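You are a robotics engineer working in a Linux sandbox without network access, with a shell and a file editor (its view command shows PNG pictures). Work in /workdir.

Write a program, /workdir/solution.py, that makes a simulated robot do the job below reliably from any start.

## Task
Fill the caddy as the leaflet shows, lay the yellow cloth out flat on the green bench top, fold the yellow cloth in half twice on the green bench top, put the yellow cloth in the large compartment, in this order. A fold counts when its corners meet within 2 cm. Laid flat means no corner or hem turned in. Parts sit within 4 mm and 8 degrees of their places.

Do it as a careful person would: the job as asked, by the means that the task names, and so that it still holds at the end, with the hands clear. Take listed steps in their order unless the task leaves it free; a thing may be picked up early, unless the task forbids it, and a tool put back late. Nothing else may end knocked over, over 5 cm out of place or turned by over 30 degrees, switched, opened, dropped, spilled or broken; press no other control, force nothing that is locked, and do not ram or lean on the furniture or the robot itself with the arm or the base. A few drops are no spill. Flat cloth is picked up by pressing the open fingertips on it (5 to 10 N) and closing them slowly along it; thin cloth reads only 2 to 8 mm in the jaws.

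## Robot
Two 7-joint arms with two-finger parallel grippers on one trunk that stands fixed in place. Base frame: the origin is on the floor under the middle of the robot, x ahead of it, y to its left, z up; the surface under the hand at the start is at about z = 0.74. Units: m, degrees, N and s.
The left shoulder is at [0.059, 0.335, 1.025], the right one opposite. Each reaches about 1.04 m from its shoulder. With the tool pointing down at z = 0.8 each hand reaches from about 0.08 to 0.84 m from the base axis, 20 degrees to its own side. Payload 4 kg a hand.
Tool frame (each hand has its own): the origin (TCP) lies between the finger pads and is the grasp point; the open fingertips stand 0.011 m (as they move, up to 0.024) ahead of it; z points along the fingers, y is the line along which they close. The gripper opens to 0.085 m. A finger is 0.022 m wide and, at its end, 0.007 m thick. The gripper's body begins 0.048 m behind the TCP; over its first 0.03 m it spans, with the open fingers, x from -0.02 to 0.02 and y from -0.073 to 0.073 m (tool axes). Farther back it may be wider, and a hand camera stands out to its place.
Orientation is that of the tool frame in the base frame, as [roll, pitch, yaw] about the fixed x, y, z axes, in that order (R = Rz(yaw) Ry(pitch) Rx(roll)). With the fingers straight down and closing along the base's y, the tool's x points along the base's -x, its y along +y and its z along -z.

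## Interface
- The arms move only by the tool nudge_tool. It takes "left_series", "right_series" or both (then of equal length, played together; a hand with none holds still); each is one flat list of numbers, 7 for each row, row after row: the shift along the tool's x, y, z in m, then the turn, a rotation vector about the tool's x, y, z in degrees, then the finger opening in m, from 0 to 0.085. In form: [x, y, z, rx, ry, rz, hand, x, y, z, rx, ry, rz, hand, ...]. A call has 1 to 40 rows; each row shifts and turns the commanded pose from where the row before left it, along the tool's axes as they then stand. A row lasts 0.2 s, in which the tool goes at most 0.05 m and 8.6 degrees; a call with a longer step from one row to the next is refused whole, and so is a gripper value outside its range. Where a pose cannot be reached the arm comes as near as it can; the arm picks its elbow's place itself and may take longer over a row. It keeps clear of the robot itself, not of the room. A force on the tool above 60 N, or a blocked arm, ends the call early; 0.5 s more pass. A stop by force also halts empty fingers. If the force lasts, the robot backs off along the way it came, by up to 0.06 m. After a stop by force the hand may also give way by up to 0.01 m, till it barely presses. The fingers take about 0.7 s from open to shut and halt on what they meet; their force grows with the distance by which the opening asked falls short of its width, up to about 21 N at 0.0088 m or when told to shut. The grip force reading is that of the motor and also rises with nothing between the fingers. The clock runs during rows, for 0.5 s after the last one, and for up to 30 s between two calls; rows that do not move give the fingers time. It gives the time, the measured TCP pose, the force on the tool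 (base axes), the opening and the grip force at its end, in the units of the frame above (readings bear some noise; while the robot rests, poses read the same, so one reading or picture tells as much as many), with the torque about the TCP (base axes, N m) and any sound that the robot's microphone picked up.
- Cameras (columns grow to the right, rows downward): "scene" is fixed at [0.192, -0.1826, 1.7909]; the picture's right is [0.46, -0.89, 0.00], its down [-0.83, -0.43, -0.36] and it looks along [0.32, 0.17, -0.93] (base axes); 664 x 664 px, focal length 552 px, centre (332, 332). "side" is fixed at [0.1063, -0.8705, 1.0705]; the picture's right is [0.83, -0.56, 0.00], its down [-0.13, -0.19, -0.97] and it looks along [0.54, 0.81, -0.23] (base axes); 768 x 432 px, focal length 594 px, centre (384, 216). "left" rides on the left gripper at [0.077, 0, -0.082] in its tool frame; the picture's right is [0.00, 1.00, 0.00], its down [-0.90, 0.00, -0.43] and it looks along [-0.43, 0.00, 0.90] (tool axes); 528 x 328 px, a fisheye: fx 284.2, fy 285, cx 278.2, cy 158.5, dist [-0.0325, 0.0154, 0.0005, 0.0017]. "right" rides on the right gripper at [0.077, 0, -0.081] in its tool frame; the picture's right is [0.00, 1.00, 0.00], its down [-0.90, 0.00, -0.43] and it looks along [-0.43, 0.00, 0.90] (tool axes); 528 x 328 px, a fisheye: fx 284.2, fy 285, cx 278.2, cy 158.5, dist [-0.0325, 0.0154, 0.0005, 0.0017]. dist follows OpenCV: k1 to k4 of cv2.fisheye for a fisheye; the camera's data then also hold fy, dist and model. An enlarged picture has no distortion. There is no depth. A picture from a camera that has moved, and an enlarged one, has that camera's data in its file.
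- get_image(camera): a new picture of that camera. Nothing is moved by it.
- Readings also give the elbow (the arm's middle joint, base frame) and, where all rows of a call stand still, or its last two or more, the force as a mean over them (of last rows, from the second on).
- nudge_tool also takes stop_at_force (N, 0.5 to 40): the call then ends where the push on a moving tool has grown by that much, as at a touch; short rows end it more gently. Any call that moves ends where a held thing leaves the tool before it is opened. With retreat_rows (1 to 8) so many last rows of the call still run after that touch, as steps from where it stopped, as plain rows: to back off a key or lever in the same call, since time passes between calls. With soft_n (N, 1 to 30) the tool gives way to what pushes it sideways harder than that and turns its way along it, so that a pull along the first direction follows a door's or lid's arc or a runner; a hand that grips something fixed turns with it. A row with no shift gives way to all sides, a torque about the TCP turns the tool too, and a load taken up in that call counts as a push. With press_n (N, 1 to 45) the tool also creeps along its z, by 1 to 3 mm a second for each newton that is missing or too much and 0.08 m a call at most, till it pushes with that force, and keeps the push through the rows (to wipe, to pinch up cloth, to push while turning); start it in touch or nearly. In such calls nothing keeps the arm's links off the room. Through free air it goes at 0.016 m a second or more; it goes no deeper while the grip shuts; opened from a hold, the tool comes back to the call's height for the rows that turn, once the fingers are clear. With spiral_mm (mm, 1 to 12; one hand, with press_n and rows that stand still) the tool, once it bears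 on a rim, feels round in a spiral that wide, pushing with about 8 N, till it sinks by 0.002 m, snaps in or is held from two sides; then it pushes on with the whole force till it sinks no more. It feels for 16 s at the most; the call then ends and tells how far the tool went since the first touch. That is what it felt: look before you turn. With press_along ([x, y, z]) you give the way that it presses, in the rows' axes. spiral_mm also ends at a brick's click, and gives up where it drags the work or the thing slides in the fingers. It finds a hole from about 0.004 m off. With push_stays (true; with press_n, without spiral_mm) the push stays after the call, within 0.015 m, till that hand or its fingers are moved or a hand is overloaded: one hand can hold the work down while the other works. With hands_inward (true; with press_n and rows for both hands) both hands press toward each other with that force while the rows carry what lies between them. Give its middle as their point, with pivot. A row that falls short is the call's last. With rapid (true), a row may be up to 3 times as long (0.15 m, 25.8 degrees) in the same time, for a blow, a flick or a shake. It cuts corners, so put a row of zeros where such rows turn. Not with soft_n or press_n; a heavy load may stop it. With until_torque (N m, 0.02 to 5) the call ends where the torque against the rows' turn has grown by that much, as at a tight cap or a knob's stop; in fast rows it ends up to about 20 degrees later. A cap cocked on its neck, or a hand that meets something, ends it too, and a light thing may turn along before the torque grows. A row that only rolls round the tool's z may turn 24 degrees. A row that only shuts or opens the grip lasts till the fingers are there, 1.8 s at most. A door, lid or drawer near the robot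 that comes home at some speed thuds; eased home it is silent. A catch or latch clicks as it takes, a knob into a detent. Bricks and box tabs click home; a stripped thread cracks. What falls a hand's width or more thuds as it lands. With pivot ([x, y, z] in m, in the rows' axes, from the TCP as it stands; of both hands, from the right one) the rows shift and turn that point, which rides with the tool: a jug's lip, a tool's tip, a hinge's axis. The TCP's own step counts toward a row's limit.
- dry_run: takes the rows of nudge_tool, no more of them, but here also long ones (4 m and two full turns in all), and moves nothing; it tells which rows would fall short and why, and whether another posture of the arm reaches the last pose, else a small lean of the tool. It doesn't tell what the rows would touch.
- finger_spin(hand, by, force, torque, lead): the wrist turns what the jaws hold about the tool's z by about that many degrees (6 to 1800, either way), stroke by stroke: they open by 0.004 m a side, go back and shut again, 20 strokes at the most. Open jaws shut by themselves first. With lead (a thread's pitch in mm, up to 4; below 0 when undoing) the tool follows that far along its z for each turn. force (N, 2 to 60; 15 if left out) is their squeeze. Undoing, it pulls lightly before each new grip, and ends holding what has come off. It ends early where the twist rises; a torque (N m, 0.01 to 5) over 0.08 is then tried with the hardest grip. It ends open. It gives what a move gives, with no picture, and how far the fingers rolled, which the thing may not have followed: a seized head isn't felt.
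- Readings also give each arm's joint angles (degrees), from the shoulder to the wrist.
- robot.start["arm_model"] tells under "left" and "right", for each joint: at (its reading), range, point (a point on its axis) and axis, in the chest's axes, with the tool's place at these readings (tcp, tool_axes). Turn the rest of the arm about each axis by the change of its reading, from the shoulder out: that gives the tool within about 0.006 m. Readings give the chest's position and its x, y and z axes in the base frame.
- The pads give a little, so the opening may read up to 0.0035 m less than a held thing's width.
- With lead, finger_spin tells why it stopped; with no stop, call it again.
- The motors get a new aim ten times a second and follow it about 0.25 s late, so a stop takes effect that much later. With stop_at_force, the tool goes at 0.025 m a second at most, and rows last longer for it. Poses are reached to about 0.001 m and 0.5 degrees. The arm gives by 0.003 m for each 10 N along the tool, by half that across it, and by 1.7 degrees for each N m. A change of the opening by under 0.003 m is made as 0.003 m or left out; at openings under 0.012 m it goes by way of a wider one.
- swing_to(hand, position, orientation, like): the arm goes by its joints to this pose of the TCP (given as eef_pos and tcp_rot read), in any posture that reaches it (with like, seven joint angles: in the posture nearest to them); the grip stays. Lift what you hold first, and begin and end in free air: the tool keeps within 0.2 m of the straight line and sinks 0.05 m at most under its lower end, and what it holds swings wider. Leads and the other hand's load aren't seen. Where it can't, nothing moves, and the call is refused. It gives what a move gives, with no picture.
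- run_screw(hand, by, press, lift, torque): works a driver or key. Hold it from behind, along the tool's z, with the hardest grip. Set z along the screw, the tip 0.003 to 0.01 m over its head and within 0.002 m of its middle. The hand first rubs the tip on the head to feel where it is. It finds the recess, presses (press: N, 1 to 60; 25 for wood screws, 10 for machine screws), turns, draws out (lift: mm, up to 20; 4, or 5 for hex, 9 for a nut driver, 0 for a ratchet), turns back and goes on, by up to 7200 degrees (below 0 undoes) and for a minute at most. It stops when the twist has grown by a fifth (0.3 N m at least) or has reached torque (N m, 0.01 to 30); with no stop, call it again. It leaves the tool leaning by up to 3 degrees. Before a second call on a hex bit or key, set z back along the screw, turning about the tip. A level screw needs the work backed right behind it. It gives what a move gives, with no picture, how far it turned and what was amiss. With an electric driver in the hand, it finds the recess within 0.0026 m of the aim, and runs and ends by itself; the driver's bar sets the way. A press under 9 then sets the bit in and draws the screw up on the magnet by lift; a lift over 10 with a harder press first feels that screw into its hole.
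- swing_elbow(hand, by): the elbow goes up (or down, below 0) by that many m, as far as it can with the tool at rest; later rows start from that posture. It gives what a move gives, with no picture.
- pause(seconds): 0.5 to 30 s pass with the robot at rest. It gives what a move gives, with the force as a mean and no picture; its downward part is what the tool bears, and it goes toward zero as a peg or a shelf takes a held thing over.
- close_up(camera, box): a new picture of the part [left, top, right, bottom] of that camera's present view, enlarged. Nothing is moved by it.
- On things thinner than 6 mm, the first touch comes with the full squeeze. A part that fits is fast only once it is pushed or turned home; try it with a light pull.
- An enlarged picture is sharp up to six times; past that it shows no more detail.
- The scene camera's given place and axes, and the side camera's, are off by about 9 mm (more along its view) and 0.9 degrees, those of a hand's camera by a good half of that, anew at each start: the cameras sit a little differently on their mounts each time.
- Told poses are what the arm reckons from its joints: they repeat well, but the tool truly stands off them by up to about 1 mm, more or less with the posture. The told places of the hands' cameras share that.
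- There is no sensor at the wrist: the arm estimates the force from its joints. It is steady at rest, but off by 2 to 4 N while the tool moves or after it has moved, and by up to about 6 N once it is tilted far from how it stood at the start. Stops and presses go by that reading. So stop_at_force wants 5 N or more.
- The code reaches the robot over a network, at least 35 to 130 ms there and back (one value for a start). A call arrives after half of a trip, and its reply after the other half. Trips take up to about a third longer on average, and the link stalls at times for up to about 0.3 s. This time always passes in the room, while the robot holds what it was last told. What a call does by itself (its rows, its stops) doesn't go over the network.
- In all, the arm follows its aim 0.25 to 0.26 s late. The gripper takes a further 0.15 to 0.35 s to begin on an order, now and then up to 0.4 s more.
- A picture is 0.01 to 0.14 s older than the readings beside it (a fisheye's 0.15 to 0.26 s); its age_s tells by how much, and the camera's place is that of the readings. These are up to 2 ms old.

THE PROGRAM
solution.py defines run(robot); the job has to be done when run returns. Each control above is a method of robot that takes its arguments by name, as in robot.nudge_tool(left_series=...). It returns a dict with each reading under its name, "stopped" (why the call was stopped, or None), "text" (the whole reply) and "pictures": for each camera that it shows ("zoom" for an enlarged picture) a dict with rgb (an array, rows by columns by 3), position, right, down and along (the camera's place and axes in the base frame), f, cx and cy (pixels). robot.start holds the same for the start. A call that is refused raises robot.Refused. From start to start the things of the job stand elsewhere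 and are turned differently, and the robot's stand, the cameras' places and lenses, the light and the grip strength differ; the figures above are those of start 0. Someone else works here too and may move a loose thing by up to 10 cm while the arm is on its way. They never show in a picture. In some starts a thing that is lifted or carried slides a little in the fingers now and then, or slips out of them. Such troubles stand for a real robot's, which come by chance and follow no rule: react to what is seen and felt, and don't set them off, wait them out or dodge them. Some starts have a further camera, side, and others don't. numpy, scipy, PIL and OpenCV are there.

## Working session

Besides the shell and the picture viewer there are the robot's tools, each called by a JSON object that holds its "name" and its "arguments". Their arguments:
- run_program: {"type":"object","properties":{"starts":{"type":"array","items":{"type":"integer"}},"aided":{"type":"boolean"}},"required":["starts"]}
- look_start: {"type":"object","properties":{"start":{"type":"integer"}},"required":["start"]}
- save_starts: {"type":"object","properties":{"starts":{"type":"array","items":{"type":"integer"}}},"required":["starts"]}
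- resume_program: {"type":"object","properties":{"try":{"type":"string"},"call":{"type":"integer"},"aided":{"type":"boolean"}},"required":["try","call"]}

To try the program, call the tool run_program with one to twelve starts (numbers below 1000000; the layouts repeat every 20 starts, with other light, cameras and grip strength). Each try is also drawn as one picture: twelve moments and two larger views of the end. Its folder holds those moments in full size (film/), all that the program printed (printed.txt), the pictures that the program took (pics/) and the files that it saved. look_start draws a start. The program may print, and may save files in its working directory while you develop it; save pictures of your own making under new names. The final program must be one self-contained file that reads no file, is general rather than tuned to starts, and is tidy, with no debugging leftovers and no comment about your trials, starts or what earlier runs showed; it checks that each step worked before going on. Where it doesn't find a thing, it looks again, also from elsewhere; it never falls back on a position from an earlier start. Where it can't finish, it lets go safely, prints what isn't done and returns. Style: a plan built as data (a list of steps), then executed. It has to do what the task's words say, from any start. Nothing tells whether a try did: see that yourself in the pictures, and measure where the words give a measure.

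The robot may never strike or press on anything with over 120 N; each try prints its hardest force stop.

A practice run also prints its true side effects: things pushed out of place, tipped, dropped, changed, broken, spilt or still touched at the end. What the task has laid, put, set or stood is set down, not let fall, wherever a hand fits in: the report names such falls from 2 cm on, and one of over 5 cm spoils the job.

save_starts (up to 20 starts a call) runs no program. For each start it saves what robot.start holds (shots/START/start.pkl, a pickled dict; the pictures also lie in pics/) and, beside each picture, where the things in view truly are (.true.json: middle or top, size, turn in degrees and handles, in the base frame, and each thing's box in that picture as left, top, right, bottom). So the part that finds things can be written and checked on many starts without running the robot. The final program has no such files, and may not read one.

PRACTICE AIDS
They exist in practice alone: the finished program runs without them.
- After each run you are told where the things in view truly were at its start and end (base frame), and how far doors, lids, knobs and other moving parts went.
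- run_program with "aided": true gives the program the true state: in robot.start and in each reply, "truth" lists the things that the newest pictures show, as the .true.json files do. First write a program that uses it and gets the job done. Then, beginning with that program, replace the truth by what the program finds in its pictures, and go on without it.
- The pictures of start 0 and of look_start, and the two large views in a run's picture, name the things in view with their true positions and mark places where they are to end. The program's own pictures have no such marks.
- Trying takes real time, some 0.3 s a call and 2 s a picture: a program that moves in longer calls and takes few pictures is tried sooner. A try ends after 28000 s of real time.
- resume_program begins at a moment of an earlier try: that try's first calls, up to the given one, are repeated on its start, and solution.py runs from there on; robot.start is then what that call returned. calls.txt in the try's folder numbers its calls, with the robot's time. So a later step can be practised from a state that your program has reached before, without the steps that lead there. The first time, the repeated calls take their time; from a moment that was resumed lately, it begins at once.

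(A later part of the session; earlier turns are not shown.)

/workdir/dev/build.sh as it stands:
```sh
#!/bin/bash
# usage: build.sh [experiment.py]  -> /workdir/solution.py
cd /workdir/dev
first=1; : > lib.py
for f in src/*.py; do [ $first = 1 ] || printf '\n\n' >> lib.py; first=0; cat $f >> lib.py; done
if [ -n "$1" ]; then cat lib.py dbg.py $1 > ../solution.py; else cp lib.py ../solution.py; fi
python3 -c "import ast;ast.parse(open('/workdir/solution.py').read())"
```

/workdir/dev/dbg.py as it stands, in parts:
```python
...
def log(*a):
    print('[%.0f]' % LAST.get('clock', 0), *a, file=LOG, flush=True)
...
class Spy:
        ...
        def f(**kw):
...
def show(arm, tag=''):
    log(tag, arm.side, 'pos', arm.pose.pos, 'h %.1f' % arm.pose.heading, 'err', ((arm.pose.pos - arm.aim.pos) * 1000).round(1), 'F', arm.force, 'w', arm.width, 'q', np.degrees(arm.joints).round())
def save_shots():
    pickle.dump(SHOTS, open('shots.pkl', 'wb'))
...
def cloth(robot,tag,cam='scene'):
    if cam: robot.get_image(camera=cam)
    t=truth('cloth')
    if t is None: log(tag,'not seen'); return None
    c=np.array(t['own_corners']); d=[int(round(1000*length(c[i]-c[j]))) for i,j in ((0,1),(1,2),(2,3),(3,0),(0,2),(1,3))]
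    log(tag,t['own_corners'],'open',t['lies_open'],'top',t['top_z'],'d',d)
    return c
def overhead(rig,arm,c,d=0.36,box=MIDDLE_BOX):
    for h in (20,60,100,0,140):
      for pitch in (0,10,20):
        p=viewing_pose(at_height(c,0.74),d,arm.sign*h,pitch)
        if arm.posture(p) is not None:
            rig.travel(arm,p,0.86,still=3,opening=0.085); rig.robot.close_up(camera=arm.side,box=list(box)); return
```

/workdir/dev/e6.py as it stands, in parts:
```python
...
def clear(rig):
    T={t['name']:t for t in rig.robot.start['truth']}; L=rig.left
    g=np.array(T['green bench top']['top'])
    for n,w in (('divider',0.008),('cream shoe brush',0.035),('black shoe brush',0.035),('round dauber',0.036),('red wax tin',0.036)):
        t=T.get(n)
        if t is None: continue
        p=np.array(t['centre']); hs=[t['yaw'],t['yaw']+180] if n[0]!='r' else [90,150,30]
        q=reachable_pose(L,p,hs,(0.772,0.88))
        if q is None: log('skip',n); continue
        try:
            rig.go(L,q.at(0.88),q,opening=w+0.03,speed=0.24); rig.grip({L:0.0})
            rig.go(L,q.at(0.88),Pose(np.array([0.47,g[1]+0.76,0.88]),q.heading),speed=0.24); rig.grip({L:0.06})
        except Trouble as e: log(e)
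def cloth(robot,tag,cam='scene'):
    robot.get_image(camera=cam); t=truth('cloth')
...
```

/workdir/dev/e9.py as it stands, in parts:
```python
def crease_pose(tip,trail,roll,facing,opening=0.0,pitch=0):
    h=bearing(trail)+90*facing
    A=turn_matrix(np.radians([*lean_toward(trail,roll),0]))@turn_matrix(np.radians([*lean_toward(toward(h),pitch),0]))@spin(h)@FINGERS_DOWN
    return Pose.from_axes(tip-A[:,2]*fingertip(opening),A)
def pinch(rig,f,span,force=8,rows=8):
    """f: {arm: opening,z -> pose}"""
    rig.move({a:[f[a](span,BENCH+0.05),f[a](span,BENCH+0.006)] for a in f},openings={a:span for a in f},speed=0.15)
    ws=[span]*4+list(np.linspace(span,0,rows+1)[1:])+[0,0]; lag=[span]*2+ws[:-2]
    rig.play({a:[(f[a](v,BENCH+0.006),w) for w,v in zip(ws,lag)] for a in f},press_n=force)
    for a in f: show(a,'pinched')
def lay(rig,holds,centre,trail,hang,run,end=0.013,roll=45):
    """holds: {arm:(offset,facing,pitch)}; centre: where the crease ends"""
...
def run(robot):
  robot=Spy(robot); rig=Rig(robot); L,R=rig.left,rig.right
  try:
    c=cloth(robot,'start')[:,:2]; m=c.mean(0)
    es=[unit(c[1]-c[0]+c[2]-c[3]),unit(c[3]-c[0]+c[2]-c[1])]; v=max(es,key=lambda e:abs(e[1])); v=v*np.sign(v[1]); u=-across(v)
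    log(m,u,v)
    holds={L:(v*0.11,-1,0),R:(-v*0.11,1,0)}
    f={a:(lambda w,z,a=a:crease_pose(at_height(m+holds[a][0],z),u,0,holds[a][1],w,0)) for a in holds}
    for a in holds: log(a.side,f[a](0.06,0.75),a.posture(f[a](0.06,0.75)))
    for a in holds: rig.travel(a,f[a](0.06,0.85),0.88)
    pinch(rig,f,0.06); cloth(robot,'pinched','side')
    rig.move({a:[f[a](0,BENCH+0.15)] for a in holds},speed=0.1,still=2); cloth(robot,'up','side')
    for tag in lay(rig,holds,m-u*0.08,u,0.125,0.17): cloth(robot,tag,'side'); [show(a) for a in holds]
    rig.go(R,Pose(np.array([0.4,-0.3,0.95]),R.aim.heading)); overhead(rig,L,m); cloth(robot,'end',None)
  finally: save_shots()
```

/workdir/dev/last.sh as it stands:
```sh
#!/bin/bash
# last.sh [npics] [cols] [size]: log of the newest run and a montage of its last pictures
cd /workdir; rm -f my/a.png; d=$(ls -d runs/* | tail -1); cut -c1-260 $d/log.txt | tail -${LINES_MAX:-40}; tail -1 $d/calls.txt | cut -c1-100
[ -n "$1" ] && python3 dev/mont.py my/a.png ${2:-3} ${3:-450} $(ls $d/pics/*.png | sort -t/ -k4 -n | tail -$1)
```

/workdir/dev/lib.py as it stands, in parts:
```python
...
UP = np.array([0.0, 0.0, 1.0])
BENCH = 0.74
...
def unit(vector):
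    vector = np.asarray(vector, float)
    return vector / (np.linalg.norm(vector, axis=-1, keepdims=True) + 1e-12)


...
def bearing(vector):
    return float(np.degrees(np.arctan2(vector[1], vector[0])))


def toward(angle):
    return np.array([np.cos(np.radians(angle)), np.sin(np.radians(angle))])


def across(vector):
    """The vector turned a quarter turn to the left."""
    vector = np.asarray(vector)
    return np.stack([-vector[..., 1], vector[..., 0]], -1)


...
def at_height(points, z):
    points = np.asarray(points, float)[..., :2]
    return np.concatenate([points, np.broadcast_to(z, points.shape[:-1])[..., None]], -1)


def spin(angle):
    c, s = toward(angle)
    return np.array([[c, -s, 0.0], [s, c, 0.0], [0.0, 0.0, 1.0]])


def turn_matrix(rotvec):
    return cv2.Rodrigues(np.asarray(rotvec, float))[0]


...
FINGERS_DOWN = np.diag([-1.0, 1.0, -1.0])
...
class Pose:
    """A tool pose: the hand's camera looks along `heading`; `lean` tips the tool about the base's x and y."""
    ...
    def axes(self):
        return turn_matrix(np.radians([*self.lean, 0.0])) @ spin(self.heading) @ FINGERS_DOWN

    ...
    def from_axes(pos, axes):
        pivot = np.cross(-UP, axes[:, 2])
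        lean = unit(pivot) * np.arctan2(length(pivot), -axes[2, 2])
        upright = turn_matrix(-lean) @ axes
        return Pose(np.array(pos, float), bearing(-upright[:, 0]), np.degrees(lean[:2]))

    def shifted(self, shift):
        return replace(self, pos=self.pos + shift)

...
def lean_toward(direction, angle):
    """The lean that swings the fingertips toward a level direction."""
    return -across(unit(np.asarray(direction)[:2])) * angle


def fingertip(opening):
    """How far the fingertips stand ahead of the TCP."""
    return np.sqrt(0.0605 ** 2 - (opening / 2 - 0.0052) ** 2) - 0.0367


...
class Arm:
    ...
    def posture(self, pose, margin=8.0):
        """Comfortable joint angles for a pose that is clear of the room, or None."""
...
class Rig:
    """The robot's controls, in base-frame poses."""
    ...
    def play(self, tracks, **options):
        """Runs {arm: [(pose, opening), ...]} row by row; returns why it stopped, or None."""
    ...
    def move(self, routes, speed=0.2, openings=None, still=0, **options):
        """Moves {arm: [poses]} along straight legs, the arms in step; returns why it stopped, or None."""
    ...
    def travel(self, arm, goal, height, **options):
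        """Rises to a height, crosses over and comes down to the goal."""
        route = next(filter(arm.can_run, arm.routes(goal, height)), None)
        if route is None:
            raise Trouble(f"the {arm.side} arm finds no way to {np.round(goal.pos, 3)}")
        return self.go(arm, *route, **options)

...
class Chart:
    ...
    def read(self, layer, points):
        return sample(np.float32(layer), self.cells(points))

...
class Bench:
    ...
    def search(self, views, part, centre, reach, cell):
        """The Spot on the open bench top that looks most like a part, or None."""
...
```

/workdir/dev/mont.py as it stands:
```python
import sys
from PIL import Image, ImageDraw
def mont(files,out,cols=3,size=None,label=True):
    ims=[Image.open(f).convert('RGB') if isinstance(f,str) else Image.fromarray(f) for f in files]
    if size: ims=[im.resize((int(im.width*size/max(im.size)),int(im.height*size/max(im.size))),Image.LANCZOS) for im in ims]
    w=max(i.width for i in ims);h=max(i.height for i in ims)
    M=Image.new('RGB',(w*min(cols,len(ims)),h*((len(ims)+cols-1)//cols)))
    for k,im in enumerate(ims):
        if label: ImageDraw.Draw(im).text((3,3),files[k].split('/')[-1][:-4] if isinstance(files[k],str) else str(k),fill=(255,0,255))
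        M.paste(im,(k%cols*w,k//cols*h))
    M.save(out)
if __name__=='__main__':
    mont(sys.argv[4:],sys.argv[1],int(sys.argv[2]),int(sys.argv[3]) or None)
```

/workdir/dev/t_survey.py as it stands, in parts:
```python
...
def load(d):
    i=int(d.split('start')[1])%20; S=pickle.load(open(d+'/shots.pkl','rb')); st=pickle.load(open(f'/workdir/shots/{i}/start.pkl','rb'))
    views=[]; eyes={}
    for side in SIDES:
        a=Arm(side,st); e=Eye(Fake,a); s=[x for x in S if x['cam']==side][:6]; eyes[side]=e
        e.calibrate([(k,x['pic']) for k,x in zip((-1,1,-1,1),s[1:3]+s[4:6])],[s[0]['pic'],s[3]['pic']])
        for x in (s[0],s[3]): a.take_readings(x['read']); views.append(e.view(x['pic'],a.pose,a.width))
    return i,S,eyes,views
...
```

```bash
cd /workdir/dev; ./last.sh 8 3 520
```

```text
[210] start [[0.413, 0.236, 0.751], [0.693, 0.261, 0.741], [0.714, -0.031, 0.744], [0.43, -0.036, 0.75]] open 0.97 top 0.757 d [281, 293, 284, 273, 402, 397]
[210] [0.5625 0.1075] [0.9977 0.0672] [-0.0672  0.9977]
[210] left Pose(pos=array([0.5551, 0.2173, 0.7685]), heading=-86.14547157428177, lean=array([ 0., -0.])) [-0.0877  0.8817 -0.5194  1.6148  0.5641  0.7991 -2.3145]
[210] right Pose(pos=array([ 0.5699, -0.0023,  0.7685]), heading=93.85452842571823, lean=array([ 0., -0.])) [ 0.3304  1.0496 -0.5208  1.1918  0.5275  1.0302 -2.4035]
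[234] pinched left pos [0.5557 0.2168 0.7654] h -86.0 err [0. 0. 0.] F [-0.6  1.4 10.2] w 0.0024 q [ 18.  46.   9.  94. -10.  41. -98.]
[234] pinched right pos [ 0.5718 -0.0016  0.7654] h 94.0 err [0. 0. 0.] F [-0.5  1.6  6.9] w 0.0048 q [  37.   56.    9.   70.   -9.   54. -113.]
[234] pinched [[0.428, 0.241, 0.741], [0.668, 0.258, 0.741], [0.689, -0.034, 0.743], [0.459, -0.038, 0.75]] open 0.81 top 0.767 d [241, 293, 230, 281, 379, 362]
[237] up [[0.563, 0.263, 0.775], [0.566, 0.243, 0.771], [0.612, -0.028, 0.782], [0.56, -0.017, 0.761]] open 0.13 top 0.909 d [21, 275, 57, 280, 295, 260]
[239] hang [[0.668, 0.266, 0.773], [0.668, 0.247, 0.773], [0.725, -0.011, 0.792], [0.647, -0.011, 0.755]] open 0.16 top 0.901 d [19, 265, 86, 278, 283, 259]
[239]  left pos [0.6338 0.2229 0.9004] h -85.9 err [-1.2  0.3 -6. ] F [-1.45  1.17 -0.51] w 0.0024 q [  26.   32.   17.   99.   -3.   27. -105.]
[239]  right pos [0.6498 0.0024 0.9001] h 93.8 err [ 0.1 -0.7 -6.3] F [-0.79 -0.26  0.27] w 0.0029 q [  45.   44.   18.   76.   -1.   40. -119.]
[241] mid [[0.626, 0.264, 0.741], [0.624, 0.235, 0.741], [0.649, -0.037, 0.742], [0.649, -0.011, 0.741]] open 0.36 top 0.823 d [29, 273, 26, 276, 302, 247]
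[241]  left pos [0.5367 0.2159 0.8228] h -86.1 err [-1.4 -0.2 -5.3] F [-0.7  1.7  1.2] w 0.0024 q [  41.   35.   25.  130.   -7.  -13. -111.]
[241]  right pos [ 0.5519 -0.0047  0.8222] h 94.0 err [-1.  -1.3 -5.9] F [-0.4 -0.9  0.2] w 0.0029 q [  67.   45.   34.  107.    1.    7. -134.]
114 241.5 s get_image
```

View /workdir/my/a.png

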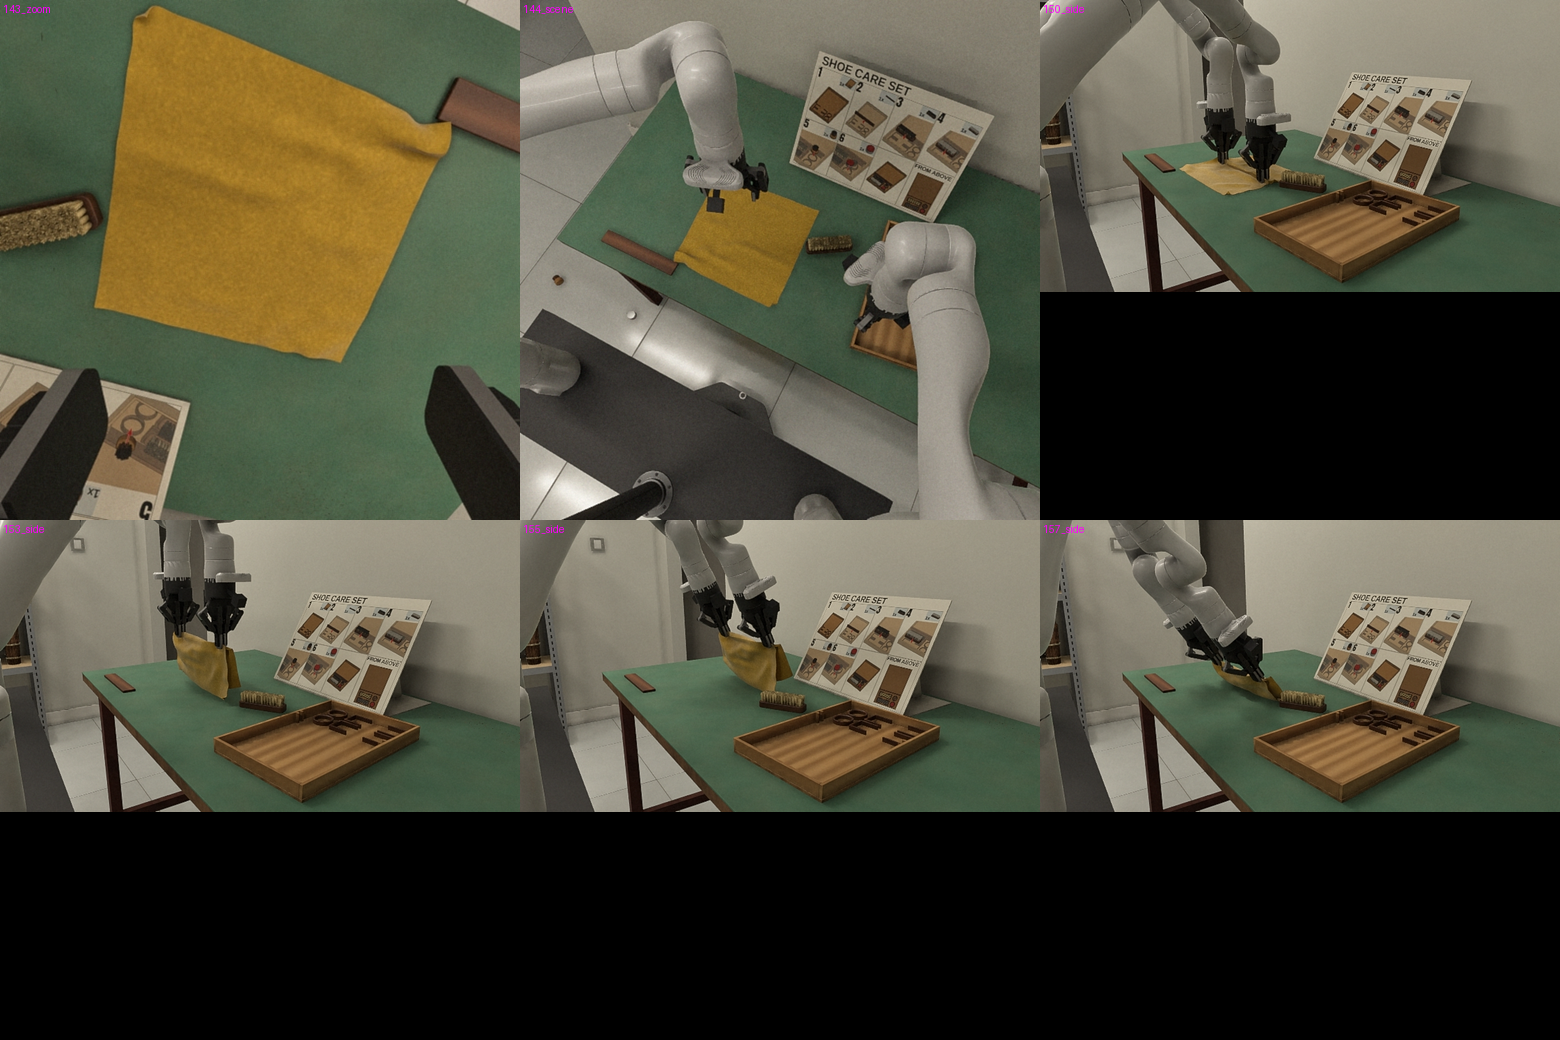

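```bash
cd /workdir/dev; cat >> dbg.py <<'EOF'
def variant():
    try:
        n=int(open('/workdir/dev/counter').read())
        try: open('/workdir/dev/counter','w').write(str(n+1))
        except Exception as e: log('no write',e)
        return n
    except Exception as e: log('no read',e); return 0
EOF
echo 0 > counter; chmod 666 counter; python3 - <<'EOF'
s=open('e9.py').read()
s=s.replace("m-u*0.08,u,0.125,0.17): cloth(robot,tag,'side'); [show(a) for a in holds]","m+u*0.0,u,0.125,0.17,roll=38): cloth(robot,tag,'side')")
s=s.replace("    c=cloth(robot,'start')","    log(variant()); c=cloth(robot,'start')")
s=s.replace("    for a in holds: log(a.side,f[a](0.06,0.75),a.posture(f[a](0.06,0.75)))\n","")
s=s.replace("  finally:","  except Trouble as e: log(e)\n  finally:")
s=s.replace("    for tag in lay(","""    holds={L:(v*0.114,-1,0),R:(-v*0.114,1,0)}
    rig.move({a:[f[a](0,BENCH+0.15)] for a in holds},speed=0.1,still=3); cloth(robot,'taut','side'); show(L); show(R)
    for tag in lay(""")
open('e9.py','w').write(s)
EOF
./build.sh e9.py
```

```text
(no output)
```

{"name": "resume_program", "arguments": {"try": "026_start0", "call": 102, "aided": true}}

```text
start 0: the program ran to its end; ended at 264 s after 22 calls; force stops 0; side effects: caddy brush black on the floor; caddy dauber on the floor; caddy tin on the floor; picture: runs/040_start0/film.png
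truly, at the start (base frame, m): wooden caddy middle [0.602, -0.34, 0.755], turned 97.0 degrees; divider middle [0.385, 0.171, 0.758], turned -89.0 degrees; cream shoe brush middle [0.63, -0.097, 0.759], turned 122.0 degrees; black shoe brush middle [0.472, 0.231, 0.759], turned -76.0 degrees; round dauber middle [0.569, 0.365, 0.758], turned 64.0 degrees; red wax tin middle [0.533, 0.113, 0.752], turned -120.0 degrees; yellow cloth middle [0.663, 0.229, 0.763], its own corners [[0.652, 0.242, 0.741], [0.665, 0.139, 0.741], [0.658, 0.328, 0.757], [0.635, 0.34, 0.741]], 21% lying open; green bench top top [0.68, -0.1, 0.74], turned -90.0 degrees; large compartment top [0.544, -0.348, 0.746], turned 97.0 degrees
truly, at the end (base frame, m): wooden caddy middle [0.602, -0.34, 0.755], turned 97.0 degrees; divider middle [0.396, 0.332, 0.744], turned -90.0 degrees; cream shoe brush middle [0.631, -0.097, 0.759], turned 121.0 degrees; round dauber middle [0.271, 0.933, 0.017], turned 158.0 degrees; red wax tin middle [0.287, 0.566, 0.012], turned -48.0 degrees; yellow cloth middle [0.614, 0.113, 0.743], its own corners [[0.675, 0.263, 0.742], [0.661, 0.229, 0.742], [0.691, -0.028, 0.748], [0.684, -0.016, 0.741]], 51% lying open; green bench top top [0.68, -0.1, 0.74], turned -90.0 degrees; large compartment top [0.544, -0.348, 0.746], turned 97.0 degrees
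```

```bash
cd /workdir/dev; ./last.sh 3 3 520; cat counter
```

```text
[210] 0
[210] start [[0.413, 0.236, 0.751], [0.693, 0.261, 0.741], [0.714, -0.031, 0.744], [0.43, -0.036, 0.75]] open 0.97 top 0.757 d [281, 293, 284, 273, 402, 397]
[210] [0.5625 0.1075] [0.9977 0.0672] [-0.0672  0.9977]
[234] pinched left pos [0.5552 0.2169 0.7654] h -86.0 err [0. 0. 0.] F [-0.6  1.3  8.5] w 0.0108 q [ 18.  46.   9.  94. -10.  40. -98.]
[234] pinched right pos [ 0.5718 -0.0017  0.7651] h 93.9 err [0. 0. 0.] F [-0.1  1.1  8.2] w 0.0048 q [  37.   56.    9.   70.  -10.   54. -113.]
[234] pinched [[0.428, 0.24, 0.741], [0.669, 0.26, 0.741], [0.694, -0.032, 0.743], [0.459, -0.039, 0.75]] open 0.83 top 0.763 d [242, 293, 235, 281, 380, 365]
[237] up [[0.522, 0.251, 0.76], [0.547, 0.23, 0.766], [0.602, -0.034, 0.768], [0.542, -0.023, 0.765]] open 0.13 top 0.905 d [33, 270, 61, 275, 296, 253]
[239] taut [[0.529, 0.252, 0.758], [0.541, 0.228, 0.767], [0.592, -0.035, 0.765], [0.547, -0.025, 0.764]] open 0.11 top 0.904 d [28, 268, 46, 278, 294, 253]
[239]  left pos [0.554  0.2223 0.9087] h -86.0 err [-0.8  1.1 -4.9] F [ 0.05 -0.39 -0.53] w 0.0103 q [  20.   34.   12.   86.   -8.   61. -100.]
[239]  right pos [ 0.5697 -0.0064  0.9083] h 93.9 err [-0.5 -0.2 -5.3] F [0.55 1.57 0.49] w 0.0024 q [  37.   47.   11.   62.   -8.   73. -113.]
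[242] hang [[0.721, 0.267, 0.753], [0.731, 0.237, 0.763], [0.766, -0.021, 0.76], [0.73, -0.013, 0.756]] open 0.11 top 0.898 d [33, 260, 37, 280, 292, 250]
[244] mid [[0.711, 0.265, 0.741], [0.71, 0.232, 0.743], [0.735, -0.024, 0.748], [0.726, -0.012, 0.741]] open 0.35 top 0.821 d [33, 257, 17, 277, 290, 245]
[246] down [[0.671, 0.265, 0.742], [0.659, 0.23, 0.742], [0.691, -0.028, 0.747], [0.685, -0.015, 0.741]] open 0.48 top 0.767 d [37, 260, 16, 280, 294, 246]
[252] off [[0.675, 0.263, 0.742], [0.661, 0.229, 0.742], [0.691, -0.028, 0.748], [0.684, -0.016, 0.741]] open 0.51 top 0.767 d [37, 259, 16, 279, 292, 246]
[264] end [[0.675, 0.263, 0.742], [0.661, 0.229, 0.742], [0.691, -0.028, 0.748], [0.684, -0.016, 0.741]] open 0.51 top 0.767 d [37, 259, 16, 279, 292, 246]
124 263.8 s close_up
1
```

View /workdir/my/a.png

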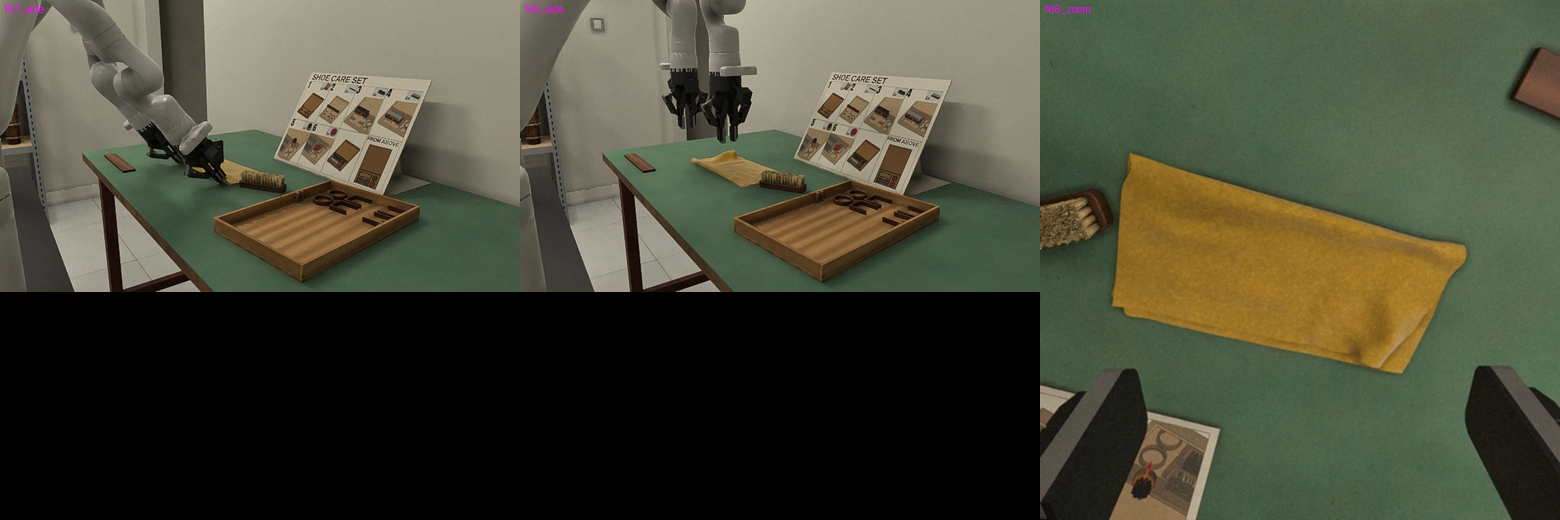

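```bash
cd /workdir/dev; cat > common2.py <<'EOF'
def diag_pose(inner,inward,w,z,facing,tilt=0,pitch=0):
    """inner: xy of the inner finger's pad; tilt>0 raises the outer finger"""
    h=bearing(inward)+90*facing
    A=turn_matrix(np.radians([*lean_toward(-inward,tilt),0]))@turn_matrix(np.radians([*lean_toward(toward(h),pitch),0]))@spin(h)@FINGERS_DOWN
    y=A[:,1]*np.sign(A[:2,1]@inward)
    return Pose.from_axes(at_height(inner,z+0.008*abs(np.sin(np.radians(pitch))))-y*w/2-A[:,2]*fingertip(w),A)
def stroke(rig,f,ws,force,z=BENCH+0.005,lag=2,wait=4):
    rig.move({a:[f[a](ws[0],BENCH+0.04),f[a](ws[0],z)] for a in f},openings={a:ws[0] for a in f},speed=0.15)
    ws=[ws[0]]*wait+list(ws[1:])+[ws[-1]]*lag; late=[ws[0]]*lag+ws[:-lag]
    rig.play({a:[(f[a](v,z),w) for w,v in zip(ws,late)] for a in f},press_n=force)
def corner_pose(tip_pos,hem,body,phi,bend,flip=1,w=0.0):
    hem=at_height(hem,0); down=-UP*np.cos(np.radians(phi))+at_height(body,0)*np.sin(np.radians(phi))
    D=unit(hem+down); X=unit(down-hem)
    n=np.cross(hem,down)*np.sign(np.cross(hem,at_height(body,0))@-UP)
    Z=D*np.cos(np.radians(bend))+n*np.sin(np.radians(bend)); X=X*flip
    A=np.array([X,np.cross(Z,X),Z]).T
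    return Pose.from_axes(tip_pos-A[:,2]*fingertip(w),A)
def frame(c):
    c=c[:,:2]; es=[unit(c[1]-c[0]+c[2]-c[3]),unit(c[3]-c[0]+c[2]-c[1])]; v=max(es,key=lambda e:abs(e[1])); v=v*np.sign(v[1])
    return c.mean(0),-across(v),v
def away(rig):
    rig.move({a:[a.aim.shifted([0,0,0.04])] for a in (rig.left,rig.right)})
def peek(rig,m,tag):
    rig.travel(rig.right,Pose(np.array([0.4,-0.3,0.95]),rig.right.aim.heading),0.85); overhead(rig,rig.left,m); return cloth(rig.robot,tag,None)
EOF
cat > e10.py <<'EOF'
def run(robot):
  robot=Spy(robot); rig=Rig(robot); L,R=rig.left,rig.right
  try:
    c=cloth(robot,'start'); m,u,v=frame(c); far=(c[1,:2]+c[2,:2])/2; m=far-u*0.1465
    # smooth the near corners
    ins={L:unit(u-v),R:unit(u+v)}; fac={L:1,R:-1}
    f={a:(lambda w,z,a=a:diag_pose(m-ins[a]*(0.207-0.065),ins[a],w,z,fac[a],2.0)) for a in ins}
    for a in ins: rig.travel(a,f[a](0.0,0.82),0.88,opening=0.0)
    stroke(rig,f,np.linspace(0.0,0.08,11),6); cloth(robot,'stroked','side'); away(rig)
    peek(rig,m,'smoothed')
  except Trouble as e: log(e)
  finally: save_shots()
EOF
sed -i 's/cat lib.py dbg.py \$1/cat lib.py dbg.py $@/' build.sh; ./build.sh common2.py e10.py
```

```text
(no output)
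```

{"name": "resume_program", "arguments": {"try": "026_start0", "call": 102, "aided": true}}

```text
start 0: the program ran to its end; ended at 230 s after 10 calls; force stops 0; side effects: caddy brush black on the floor; caddy dauber on the floor; caddy tin on the floor; picture: runs/041_start0/film.png
truly, at the start (base frame, m): wooden caddy middle [0.602, -0.34, 0.755], turned 97.0 degrees; divider middle [0.385, 0.171, 0.758], turned -89.0 degrees; cream shoe brush middle [0.63, -0.097, 0.759], turned 122.0 degrees; black shoe brush middle [0.472, 0.231, 0.759], turned -76.0 degrees; round dauber middle [0.569, 0.365, 0.758], turned 64.0 degrees; red wax tin middle [0.533, 0.113, 0.752], turned -120.0 degrees; yellow cloth middle [0.663, 0.229, 0.763], its own corners [[0.652, 0.242, 0.741], [0.665, 0.139, 0.741], [0.658, 0.328, 0.757], [0.635, 0.34, 0.741]], 21% lying open; green bench top top [0.68, -0.1, 0.74], turned -90.0 degrees; large compartment top [0.544, -0.348, 0.746], turned 97.0 degrees
truly, at the end (base frame, m): wooden caddy middle [0.602, -0.34, 0.755], turned 97.0 degrees; divider middle [0.375, 0.355, 0.744], turned -98.0 degrees; cream shoe brush middle [0.631, -0.097, 0.759], turned 121.0 degrees; round dauber middle [0.271, 0.933, 0.017], turned 158.0 degrees; red wax tin middle [0.287, 0.566, 0.012], turned -48.0 degrees; yellow cloth middle [0.558, 0.107, 0.742], its own corners [[0.402, 0.241, 0.741], [0.693, 0.261, 0.741], [0.714, -0.031, 0.744], [0.424, -0.047, 0.75]], 99% lying open; green bench top top [0.68, -0.1, 0.74], turned -90.0 degrees; large compartment top [0.544, -0.348, 0.746], turned 97.0 degrees
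```

```bash
cd /workdir/dev; ./last.sh 2 2 520
```

```text
[210] start [[0.413, 0.236, 0.751], [0.693, 0.261, 0.741], [0.714, -0.031, 0.744], [0.43, -0.036, 0.75]] open 0.97 top 0.757 d [281, 293, 284, 273, 402, 397]
[223] stroked [[0.404, 0.24, 0.741], [0.693, 0.261, 0.741], [0.714, -0.031, 0.744], [0.424, -0.044, 0.75]] open 0.98 top 0.75 d [290, 293, 290, 285, 412, 407]
[230] smoothed [[0.402, 0.241, 0.741], [0.693, 0.261, 0.741], [0.714, -0.031, 0.744], [0.424, -0.047, 0.75]] open 0.99 top 0.75 d [292, 293, 291, 289, 414, 409]
112 230.2 s close_up
```

View /workdir/my/a.png

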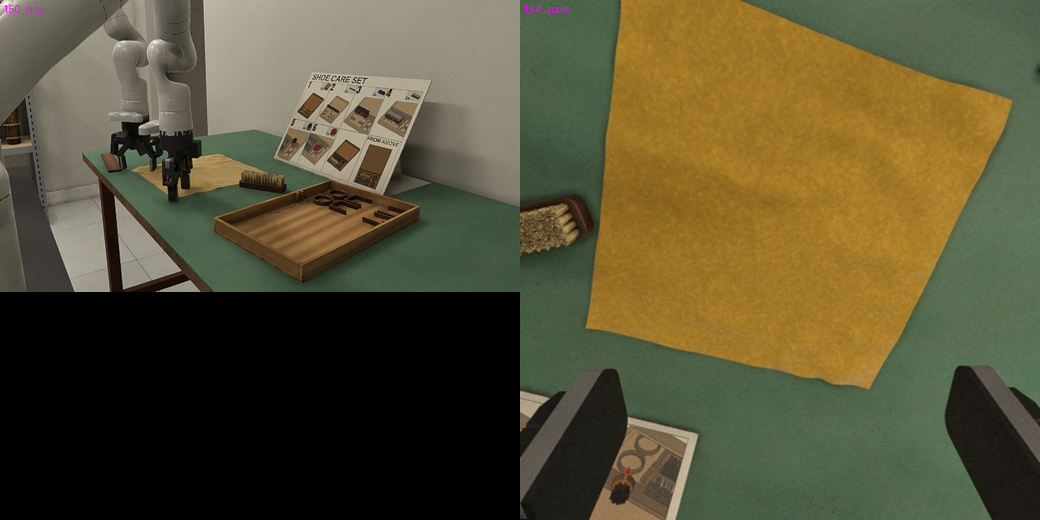

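```bash
cd /workdir/dev; sed -n '1,/^def run/p' e9.py | head -n -1 >> common2.py; cat > e11.py <<'EOF'
def run(robot):
  robot=Spy(robot); rig=Rig(robot); L,R=rig.left,rig.right; k=variant(); log('variant',k)
  try:
    c=cloth(robot,'start'); m,u,v=frame(c); side={L:1,R:-1}
    if k==0:
        holds={L:(v*0.128,-1,0),R:(-v*0.128,1,0)}
        f={a:(lambda w,z,a=a:crease_pose(at_height(m+holds[a][0],z),u,0,holds[a][1],w,0)) for a in holds}
        for a in holds: rig.travel(a,f[a](0.06,0.85),0.88)
        pinch(rig,f,0.07,rows=10); cloth(robot,'pinched','side')
        holds={L:(v*0.131,-1,0),R:(-v*0.131,1,0)}
        rig.move({a:[f[a](0,BENCH+0.15)] for a in holds},speed=0.1,still=2); cloth(robot,'up','side'); show(L); show(R)
        for tag in lay(rig,holds,m,u,0.125,0.17,roll=38): pass
        peek(rig,m+u*0.07,'end'); return
    A=0.058; h=0.1465-A/np.sqrt(2)
    ins={a:unit(-u-side[a]*v) for a in side}
    f={a:(lambda w,z,a=a:diag_pose(m+h*(u+side[a]*v),ins[a],w,z,-side[a],0,-8 if a is R else 0)) for a in ins}
    f={a:(lambda w,z,a=a:diag_pose(m+h*(u+side[a]*v),ins[a],w,z,side[a],0,8 if a is R else 0)) for a in ins}
    for a in ins: rig.travel(a,f[a](0.0,0.82),0.88,opening=0.044)
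    stroke(rig,f,np.linspace(0.044,0.0,8),8); show(L); show(R); cloth(robot,'pinched','side')
    flips={a:max((1,-1),key=lambda fl:corner_pose(np.zeros(3),-side[a]*v,u,-90,-90,fl).axes[:,0]@a.aim.axes[:,0]) for a in side}
    def P(a,s,z,phi,bend,w=0.0,out=0.0): return corner_pose(at_height(m+h*((1-2*s)*u+side[a]*v)+out*unit(side[a]*v-u),z),-side[a]*v,u,phi,bend,flips[a],w)
    way=[(0.05,0.765,-70,-70),(0.2,.80,-40,-35),(0.5,.835,0,0),(0.8,.80,50,35),(0.98,.752,90,70)]
    rig.move({a:[P(a,*w) for w in way] for a in side},speed=0.12,still=2); cloth(robot,'over','side'); show(L); show(R)
    if k==1:
        ws=[0.015,0.03,0.045,0.06,0.06,0.06,0.06]; late=[0,0]+ws[:-2]
        rig.play({a:[(P(a,0.98,0.752+x*0.25,90,70,x),w) for w,x in zip(ws,late)] for a in side}); cloth(robot,'open','side')
    else:
        rig.play({a:[(P(a,0.98,0.752,90,70+4*min(i,5),0.0),0.014) for i in range(6)] for a in side}); cloth(robot,'ajar','side')
        rig.move({a:[P(a,0.98,0.752,90,90,0.014,0.06)] for a in side},speed=0.05); cloth(robot,'swept','side')
    away(rig); c=peek(rig,m-u*0.07,'released')
    ins={a:unit(u-side[a]*v) for a in side}
    f={a:(lambda w,z,a=a:diag_pose(m-ins[a]*(0.207-0.07),ins[a],w,z,side[a],2.0)) for a in ins}
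    for a in ins: rig.travel(a,f[a](0.0,0.82),0.88,opening=0.0)
    stroke(rig,f,np.linspace(0.0,0.084,11),6,z=BENCH+0.007); away(rig)
    peek(rig,m-u*0.07,'smoothed')
  except Trouble as e: log(e)
  finally: save_shots()
EOF
echo 0 > counter; ./build.sh common2.py e11.py; cat > lastn.sh <<'EOF'
#!/bin/bash
# lastn.sh N pattern cols size: logs of the newest N runs and a montage of their own pictures matching pattern
cd /workdir/dev; python3 - "$@" <<'PY'
import sys,glob,pickle,os,re
from mont import mont
n=int(sys.argv[1]); pat=sys.argv[2] if len(sys.argv)>2 else ''; ims=[]
if os.path.exists('/workdir/my/a.png'): os.remove('/workdir/my/a.png')
for d in sorted(glob.glob('/workdir/runs/*'))[-n:]:
    print('==',d[14:]); print(''.join(l[:230].rstrip()+'\n' for l in open(d+'/log.txt') if not re.search(os.environ.get('SKIP','^$'),l)),end='')
    if pat and os.path.exists(d+'/shots.pkl'): ims+=[s['pic']['rgb'] for s in pickle.load(open(d+'/shots.pkl','rb')) if re.search(pat,s['cam'])]
if ims: mont(ims[-int(os.environ.get('NMAX',24)):],'/workdir/my/a.png',int(sys.argv[3]),int(sys.argv[4]))
PY
EOF
chmod +x lastn.sh
```

```text
(no output)
```

{"name": "resume_program", "arguments": {"try": "041_start0", "call": 112, "aided": true}}

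```text
start 0: the program ran to its end; ended at 281 s after 16 calls; force stops 0; side effects: caddy brush black on the floor; caddy dauber on the floor; caddy tin on the floor; picture: runs/042_start0/film.png
truly, at the start (base frame, m): wooden caddy middle [0.602, -0.34, 0.755], turned 97.0 degrees; divider middle [0.385, 0.171, 0.758], turned -89.0 degrees; cream shoe brush middle [0.63, -0.097, 0.759], turned 122.0 degrees; black shoe brush middle [0.472, 0.231, 0.759], turned -76.0 degrees; round dauber middle [0.569, 0.365, 0.758], turned 64.0 degrees; red wax tin middle [0.533, 0.113, 0.752], turned -120.0 degrees; yellow cloth middle [0.663, 0.229, 0.763], its own corners [[0.652, 0.242, 0.741], [0.665, 0.139, 0.741], [0.658, 0.328, 0.757], [0.635, 0.34, 0.741]], 21% lying open; green bench top top [0.68, -0.1, 0.74], turned -90.0 degrees; large compartment top [0.544, -0.348, 0.746], turned 97.0 degrees
truly, at the end (base frame, m): wooden caddy middle [0.602, -0.34, 0.755], turned 97.0 degrees; divider middle [0.375, 0.355, 0.744], turned -98.0 degrees; cream shoe brush middle [0.631, -0.097, 0.759], turned 121.0 degrees; round dauber middle [0.271, 0.933, 0.017], turned 158.0 degrees; red wax tin middle [0.287, 0.566, 0.012], turned -48.0 degrees; yellow cloth middle [0.605, 0.111, 0.742], its own corners [[0.664, 0.26, 0.741], [0.664, 0.248, 0.742], [0.685, -0.032, 0.752], [0.685, -0.031, 0.741]], 51% lying open; green bench top top [0.68, -0.1, 0.74], turned -90.0 degrees; large compartment top [0.544, -0.348, 0.746], turned 97.0 degrees; shoe care set leaflet middle [0.909, -0.103, 0.873], turned -89.0 degrees
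```

{"name": "resume_program", "arguments": {"try": "041_start0", "call": 112, "aided": true}}

```text
start 0: the program ran to its end; ended at 309 s after 23 calls; force stops 0; side effects: caddy brush black on the floor; caddy dauber on the floor; caddy tin on the floor; picture: runs/043_start0/film.png
truly, at the start (base frame, m): wooden caddy middle [0.602, -0.34, 0.755], turned 97.0 degrees; divider middle [0.385, 0.171, 0.758], turned -89.0 degrees; cream shoe brush middle [0.63, -0.097, 0.759], turned 122.0 degrees; black shoe brush middle [0.472, 0.231, 0.759], turned -76.0 degrees; round dauber middle [0.569, 0.365, 0.758], turned 64.0 degrees; red wax tin middle [0.533, 0.113, 0.752], turned -120.0 degrees; yellow cloth middle [0.663, 0.229, 0.763], its own corners [[0.652, 0.242, 0.741], [0.665, 0.139, 0.741], [0.658, 0.328, 0.757], [0.635, 0.34, 0.741]], 21% lying open; green bench top top [0.68, -0.1, 0.74], turned -90.0 degrees; large compartment top [0.544, -0.348, 0.746], turned 97.0 degrees
truly, at the end (base frame, m): wooden caddy middle [0.602, -0.34, 0.755], turned 97.0 degrees; divider middle [0.374, 0.356, 0.744], turned -98.0 degrees; cream shoe brush middle [0.631, -0.097, 0.759], turned 121.0 degrees; round dauber middle [0.271, 0.933, 0.017], turned 158.0 degrees; red wax tin middle [0.287, 0.566, 0.012], turned -48.0 degrees; yellow cloth middle [0.472, 0.099, 0.744], its own corners [[0.395, 0.248, 0.741], [0.408, 0.228, 0.767], [0.418, -0.053, 0.744], [0.405, -0.042, 0.75]], 49% lying open; green bench top top [0.68, -0.1, 0.74], turned -90.0 degrees; large compartment top [0.544, -0.348, 0.746], turned 97.0 degrees
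```

{"name": "resume_program", "arguments": {"try": "041_start0", "call": 112, "aided": true}}

```text
start 0: the program ran to its end; ended at 307 s after 25 calls; force stops 0; side effects: caddy brush black on the floor; caddy dauber on the floor; caddy tin on the floor; picture: runs/044_start0/film.png
truly, at the start (base frame, m): wooden caddy middle [0.602, -0.34, 0.755], turned 97.0 degrees; divider middle [0.385, 0.171, 0.758], turned -89.0 degrees; cream shoe brush middle [0.63, -0.097, 0.759], turned 122.0 degrees; black shoe brush middle [0.472, 0.231, 0.759], turned -76.0 degrees; round dauber middle [0.569, 0.365, 0.758], turned 64.0 degrees; red wax tin middle [0.533, 0.113, 0.752], turned -120.0 degrees; yellow cloth middle [0.663, 0.229, 0.763], its own corners [[0.652, 0.242, 0.741], [0.665, 0.139, 0.741], [0.658, 0.328, 0.757], [0.635, 0.34, 0.741]], 21% lying open; green bench top top [0.68, -0.1, 0.74], turned -90.0 degrees; large compartment top [0.544, -0.348, 0.746], turned 97.0 degrees
truly, at the end (base frame, m): wooden caddy middle [0.602, -0.34, 0.755], turned 97.0 degrees; divider middle [0.373, 0.356, 0.744], turned -99.0 degrees; cream shoe brush middle [0.631, -0.097, 0.759], turned 121.0 degrees; round dauber middle [0.271, 0.933, 0.017], turned 158.0 degrees; red wax tin middle [0.287, 0.566, 0.012], turned -48.0 degrees; yellow cloth middle [0.472, 0.087, 0.744], its own corners [[0.4, 0.235, 0.741], [0.421, 0.216, 0.773], [0.409, -0.061, 0.744], [0.397, -0.055, 0.75]], 51% lying open; green bench top top [0.68, -0.1, 0.74], turned -90.0 degrees; large compartment top [0.544, -0.348, 0.746], turned 97.0 degrees
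```

```bash
cd /workdir/dev; ./lastn.sh 3 left 3 500
```

```text
== 042_start0
[230] variant 0
[230] start [[0.402, 0.241, 0.741], [0.693, 0.261, 0.741], [0.714, -0.031, 0.744], [0.424, -0.047, 0.75]] open 0.99 top 0.75 d [292, 293, 291, 289, 414, 409]
[254] pinched left pos [0.5507 0.2331 0.7656] h -86.3 err [0. 0. 0.] F [-2.2  0.3  7.9] w 0.0029 q [ 18.  46.  11.  95. -12.  40. -94.]
[254] pinched right pos [ 0.568  -0.0209  0.7655] h 94.1 err [0. 0. 0.] F [-0.7 -0.1  8.4] w 0.0029 q [  36.   55.    9.   72.  -10.   53. -110.]
[254] pinched [[0.435, 0.245, 0.741], [0.664, 0.259, 0.741], [0.685, -0.034, 0.744], [0.458, -0.046, 0.75]] open 0.8 top 0.77 d [229, 294, 227, 292, 375, 368]
[256] up [[0.532, 0.25, 0.768], [0.537, 0.243, 0.767], [0.578, -0.041, 0.764], [0.553, -0.038, 0.77]] open 0.07 top 0.913 d [9, 287, 26, 289, 295, 281]
[256]  left pos [0.5484 0.2364 0.9088] h -85.8 err [-0.2 -0.2 -4.8] F [ 0.12 -1.16 -1.01] w 0.0024 q [ 20.  33.  15.  88.  -9.  60. -97.]
[256]  right pos [ 0.5674 -0.0253  0.9073] h 94.1 err [-0.5 -0.7 -6.3] F [0.33 2.18 0.39] w 0.0029 q [  36.   45.   11.   65.   -8.   71. -111.]
[281] end [[0.664, 0.26, 0.741], [0.664, 0.248, 0.742], [0.685, -0.032, 0.752], [0.685, -0.031, 0.741]] open 0.51 top 0.757 d [12, 281, 11, 292, 293, 280]
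== 043_start0
[230] variant 1
[230] start [[0.402, 0.241, 0.741], [0.693, 0.261, 0.741], [0.714, -0.031, 0.744], [0.424, -0.047, 0.75]] open 0.99 top 0.75 d [292, 293, 291, 289, 414, 409]
[257]  left pos [0.661  0.22   0.7654] h -41.3 err [0. 0. 0.] F [2.2 3.3 7.9] w 0.0024 q [  20.   58.   20.   69.  -20.   56. -136.]
[257]  right pos [0.6738 0.0061 0.7664] h 49.0 err [0. 0. 0.] F [1.4 0.7 9.1] w 0.0019 q [  34.   64.   18.   54.  -22.   58. -147.]
[257] pinched [[0.408, 0.241, 0.741], [0.668, 0.23, 0.74], [0.683, -0.006, 0.74], [0.431, -0.045, 0.75]] open 0.92 top 0.761 d [260, 236, 255, 287, 370, 363]
[265] over [[0.403, 0.244, 0.741], [0.455, 0.194, 0.743], [0.483, -0.005, 0.743], [0.414, -0.044, 0.75]] open 0.49 top 0.77 d [72, 201, 80, 288, 262, 242]
[265]  left pos [0.4398 0.2061 0.7693] h -130.5 err [-3.6 -2.9 -4.9] F [1.33 1.24 1.66] w 0.0024 q [ -6.  38. -22. 133. -30.  -7. -29.]
[265]  right pos [ 0.4564 -0.0126  0.77  ] h 139.2 err [-3.4  0.2 -4.2] F [0.36 0.86 1.47] w 0.0019 q [ 32.  40.  -4. 114. -23.   7. -54.]
[267] open [[0.395, 0.25, 0.741], [0.443, 0.196, 0.753], [0.436, -0.029, 0.779], [0.404, -0.04, 0.75]] open 0.49 top 0.779 d [73, 227, 45, 290, 285, 239]
[279] released [[0.395, 0.25, 0.741], [0.443, 0.196, 0.753], [0.419, -0.048, 0.75], [0.404, -0.04, 0.751]] open 0.49 top 0.77 d [73, 245, 17, 290, 299, 239]
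[308] smoothed [[0.395, 0.248, 0.741], [0.408, 0.228, 0.767], [0.418, -0.053, 0.744], [0.405, -0.042, 0.75]] open 0.49 top 0.771 d [35, 282, 18, 290, 302, 271]
== 044_start0
[230] variant 2
[230] start [[0.402, 0.241, 0.741], [0.693, 0.261, 0.741], [0.714, -0.031, 0.744], [0.424, -0.047, 0.75]] open 0.99 top 0.75 d [292, 293, 291, 289, 414, 409]
[256]  left pos [0.6603 0.2193 0.7653] h -41.3 err [0. 0. 0.] F [1.4 2.4 7.9] w 0.0024 q [  20.   58.   20.   69.  -20.   56. -136.]
[256]  right pos [0.6738 0.0058 0.7658] h 49.0 err [0. 0. 0.] F [ 0.2 -1.4  8.3] w 0.0019 q [  34.   64.   18.   54.  -22.   58. -147.]
[256] pinched [[0.407, 0.24, 0.741], [0.668, 0.23, 0.74], [0.679, -0.011, 0.741], [0.43, -0.045, 0.75]] open 0.92 top 0.761 d [261, 241, 251, 286, 370, 364]
[263] over [[0.4, 0.241, 0.741], [0.455, 0.197, 0.743], [0.483, -0.005, 0.743], [0.415, -0.043, 0.75]] open 0.49 top 0.77 d [70, 204, 78, 285, 260, 243]
[263]  left pos [0.4409 0.2076 0.7704] h -130.6 err [-2.5 -1.4 -3.8] F [-0.21  2.6   1.25] w 0.0024 q [ -7.  38. -22. 132. -32.  -6. -27.]
[263]  right pos [ 0.4566 -0.0131  0.7703] h 139.2 err [-3.2 -0.3 -3.9] F [0.79 1.13 2.34] w 0.0019 q [ 33.  40.  -4. 114. -23.   7. -54.]
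[266] ajar [[0.399, 0.241, 0.741], [0.459, 0.195, 0.743], [0.493, 0.004, 0.743], [0.414, -0.041, 0.75]] open 0.49 top 0.77 d [76, 194, 91, 283, 255, 240]
[268] swept [[0.397, 0.235, 0.741], [0.437, 0.198, 0.758], [0.444, -0.059, 0.767], [0.397, -0.055, 0.75]] open 0.5 top 0.771 d [57, 257, 50, 290, 299, 256]
[279] released [[0.397, 0.235, 0.741], [0.437, 0.198, 0.758], [0.409, -0.059, 0.747], [0.397, -0.055, 0.75]] open 0.5 top 0.771 d [57, 259, 13, 290, 294, 256]
[307] smoothed [[0.4, 0.235, 0.741], [0.421, 0.216, 0.773], [0.409, -0.061, 0.744], [0.397, -0.055, 0.75]] open 0.51 top 0.773 d [43, 279, 15, 290, 296, 273]
```

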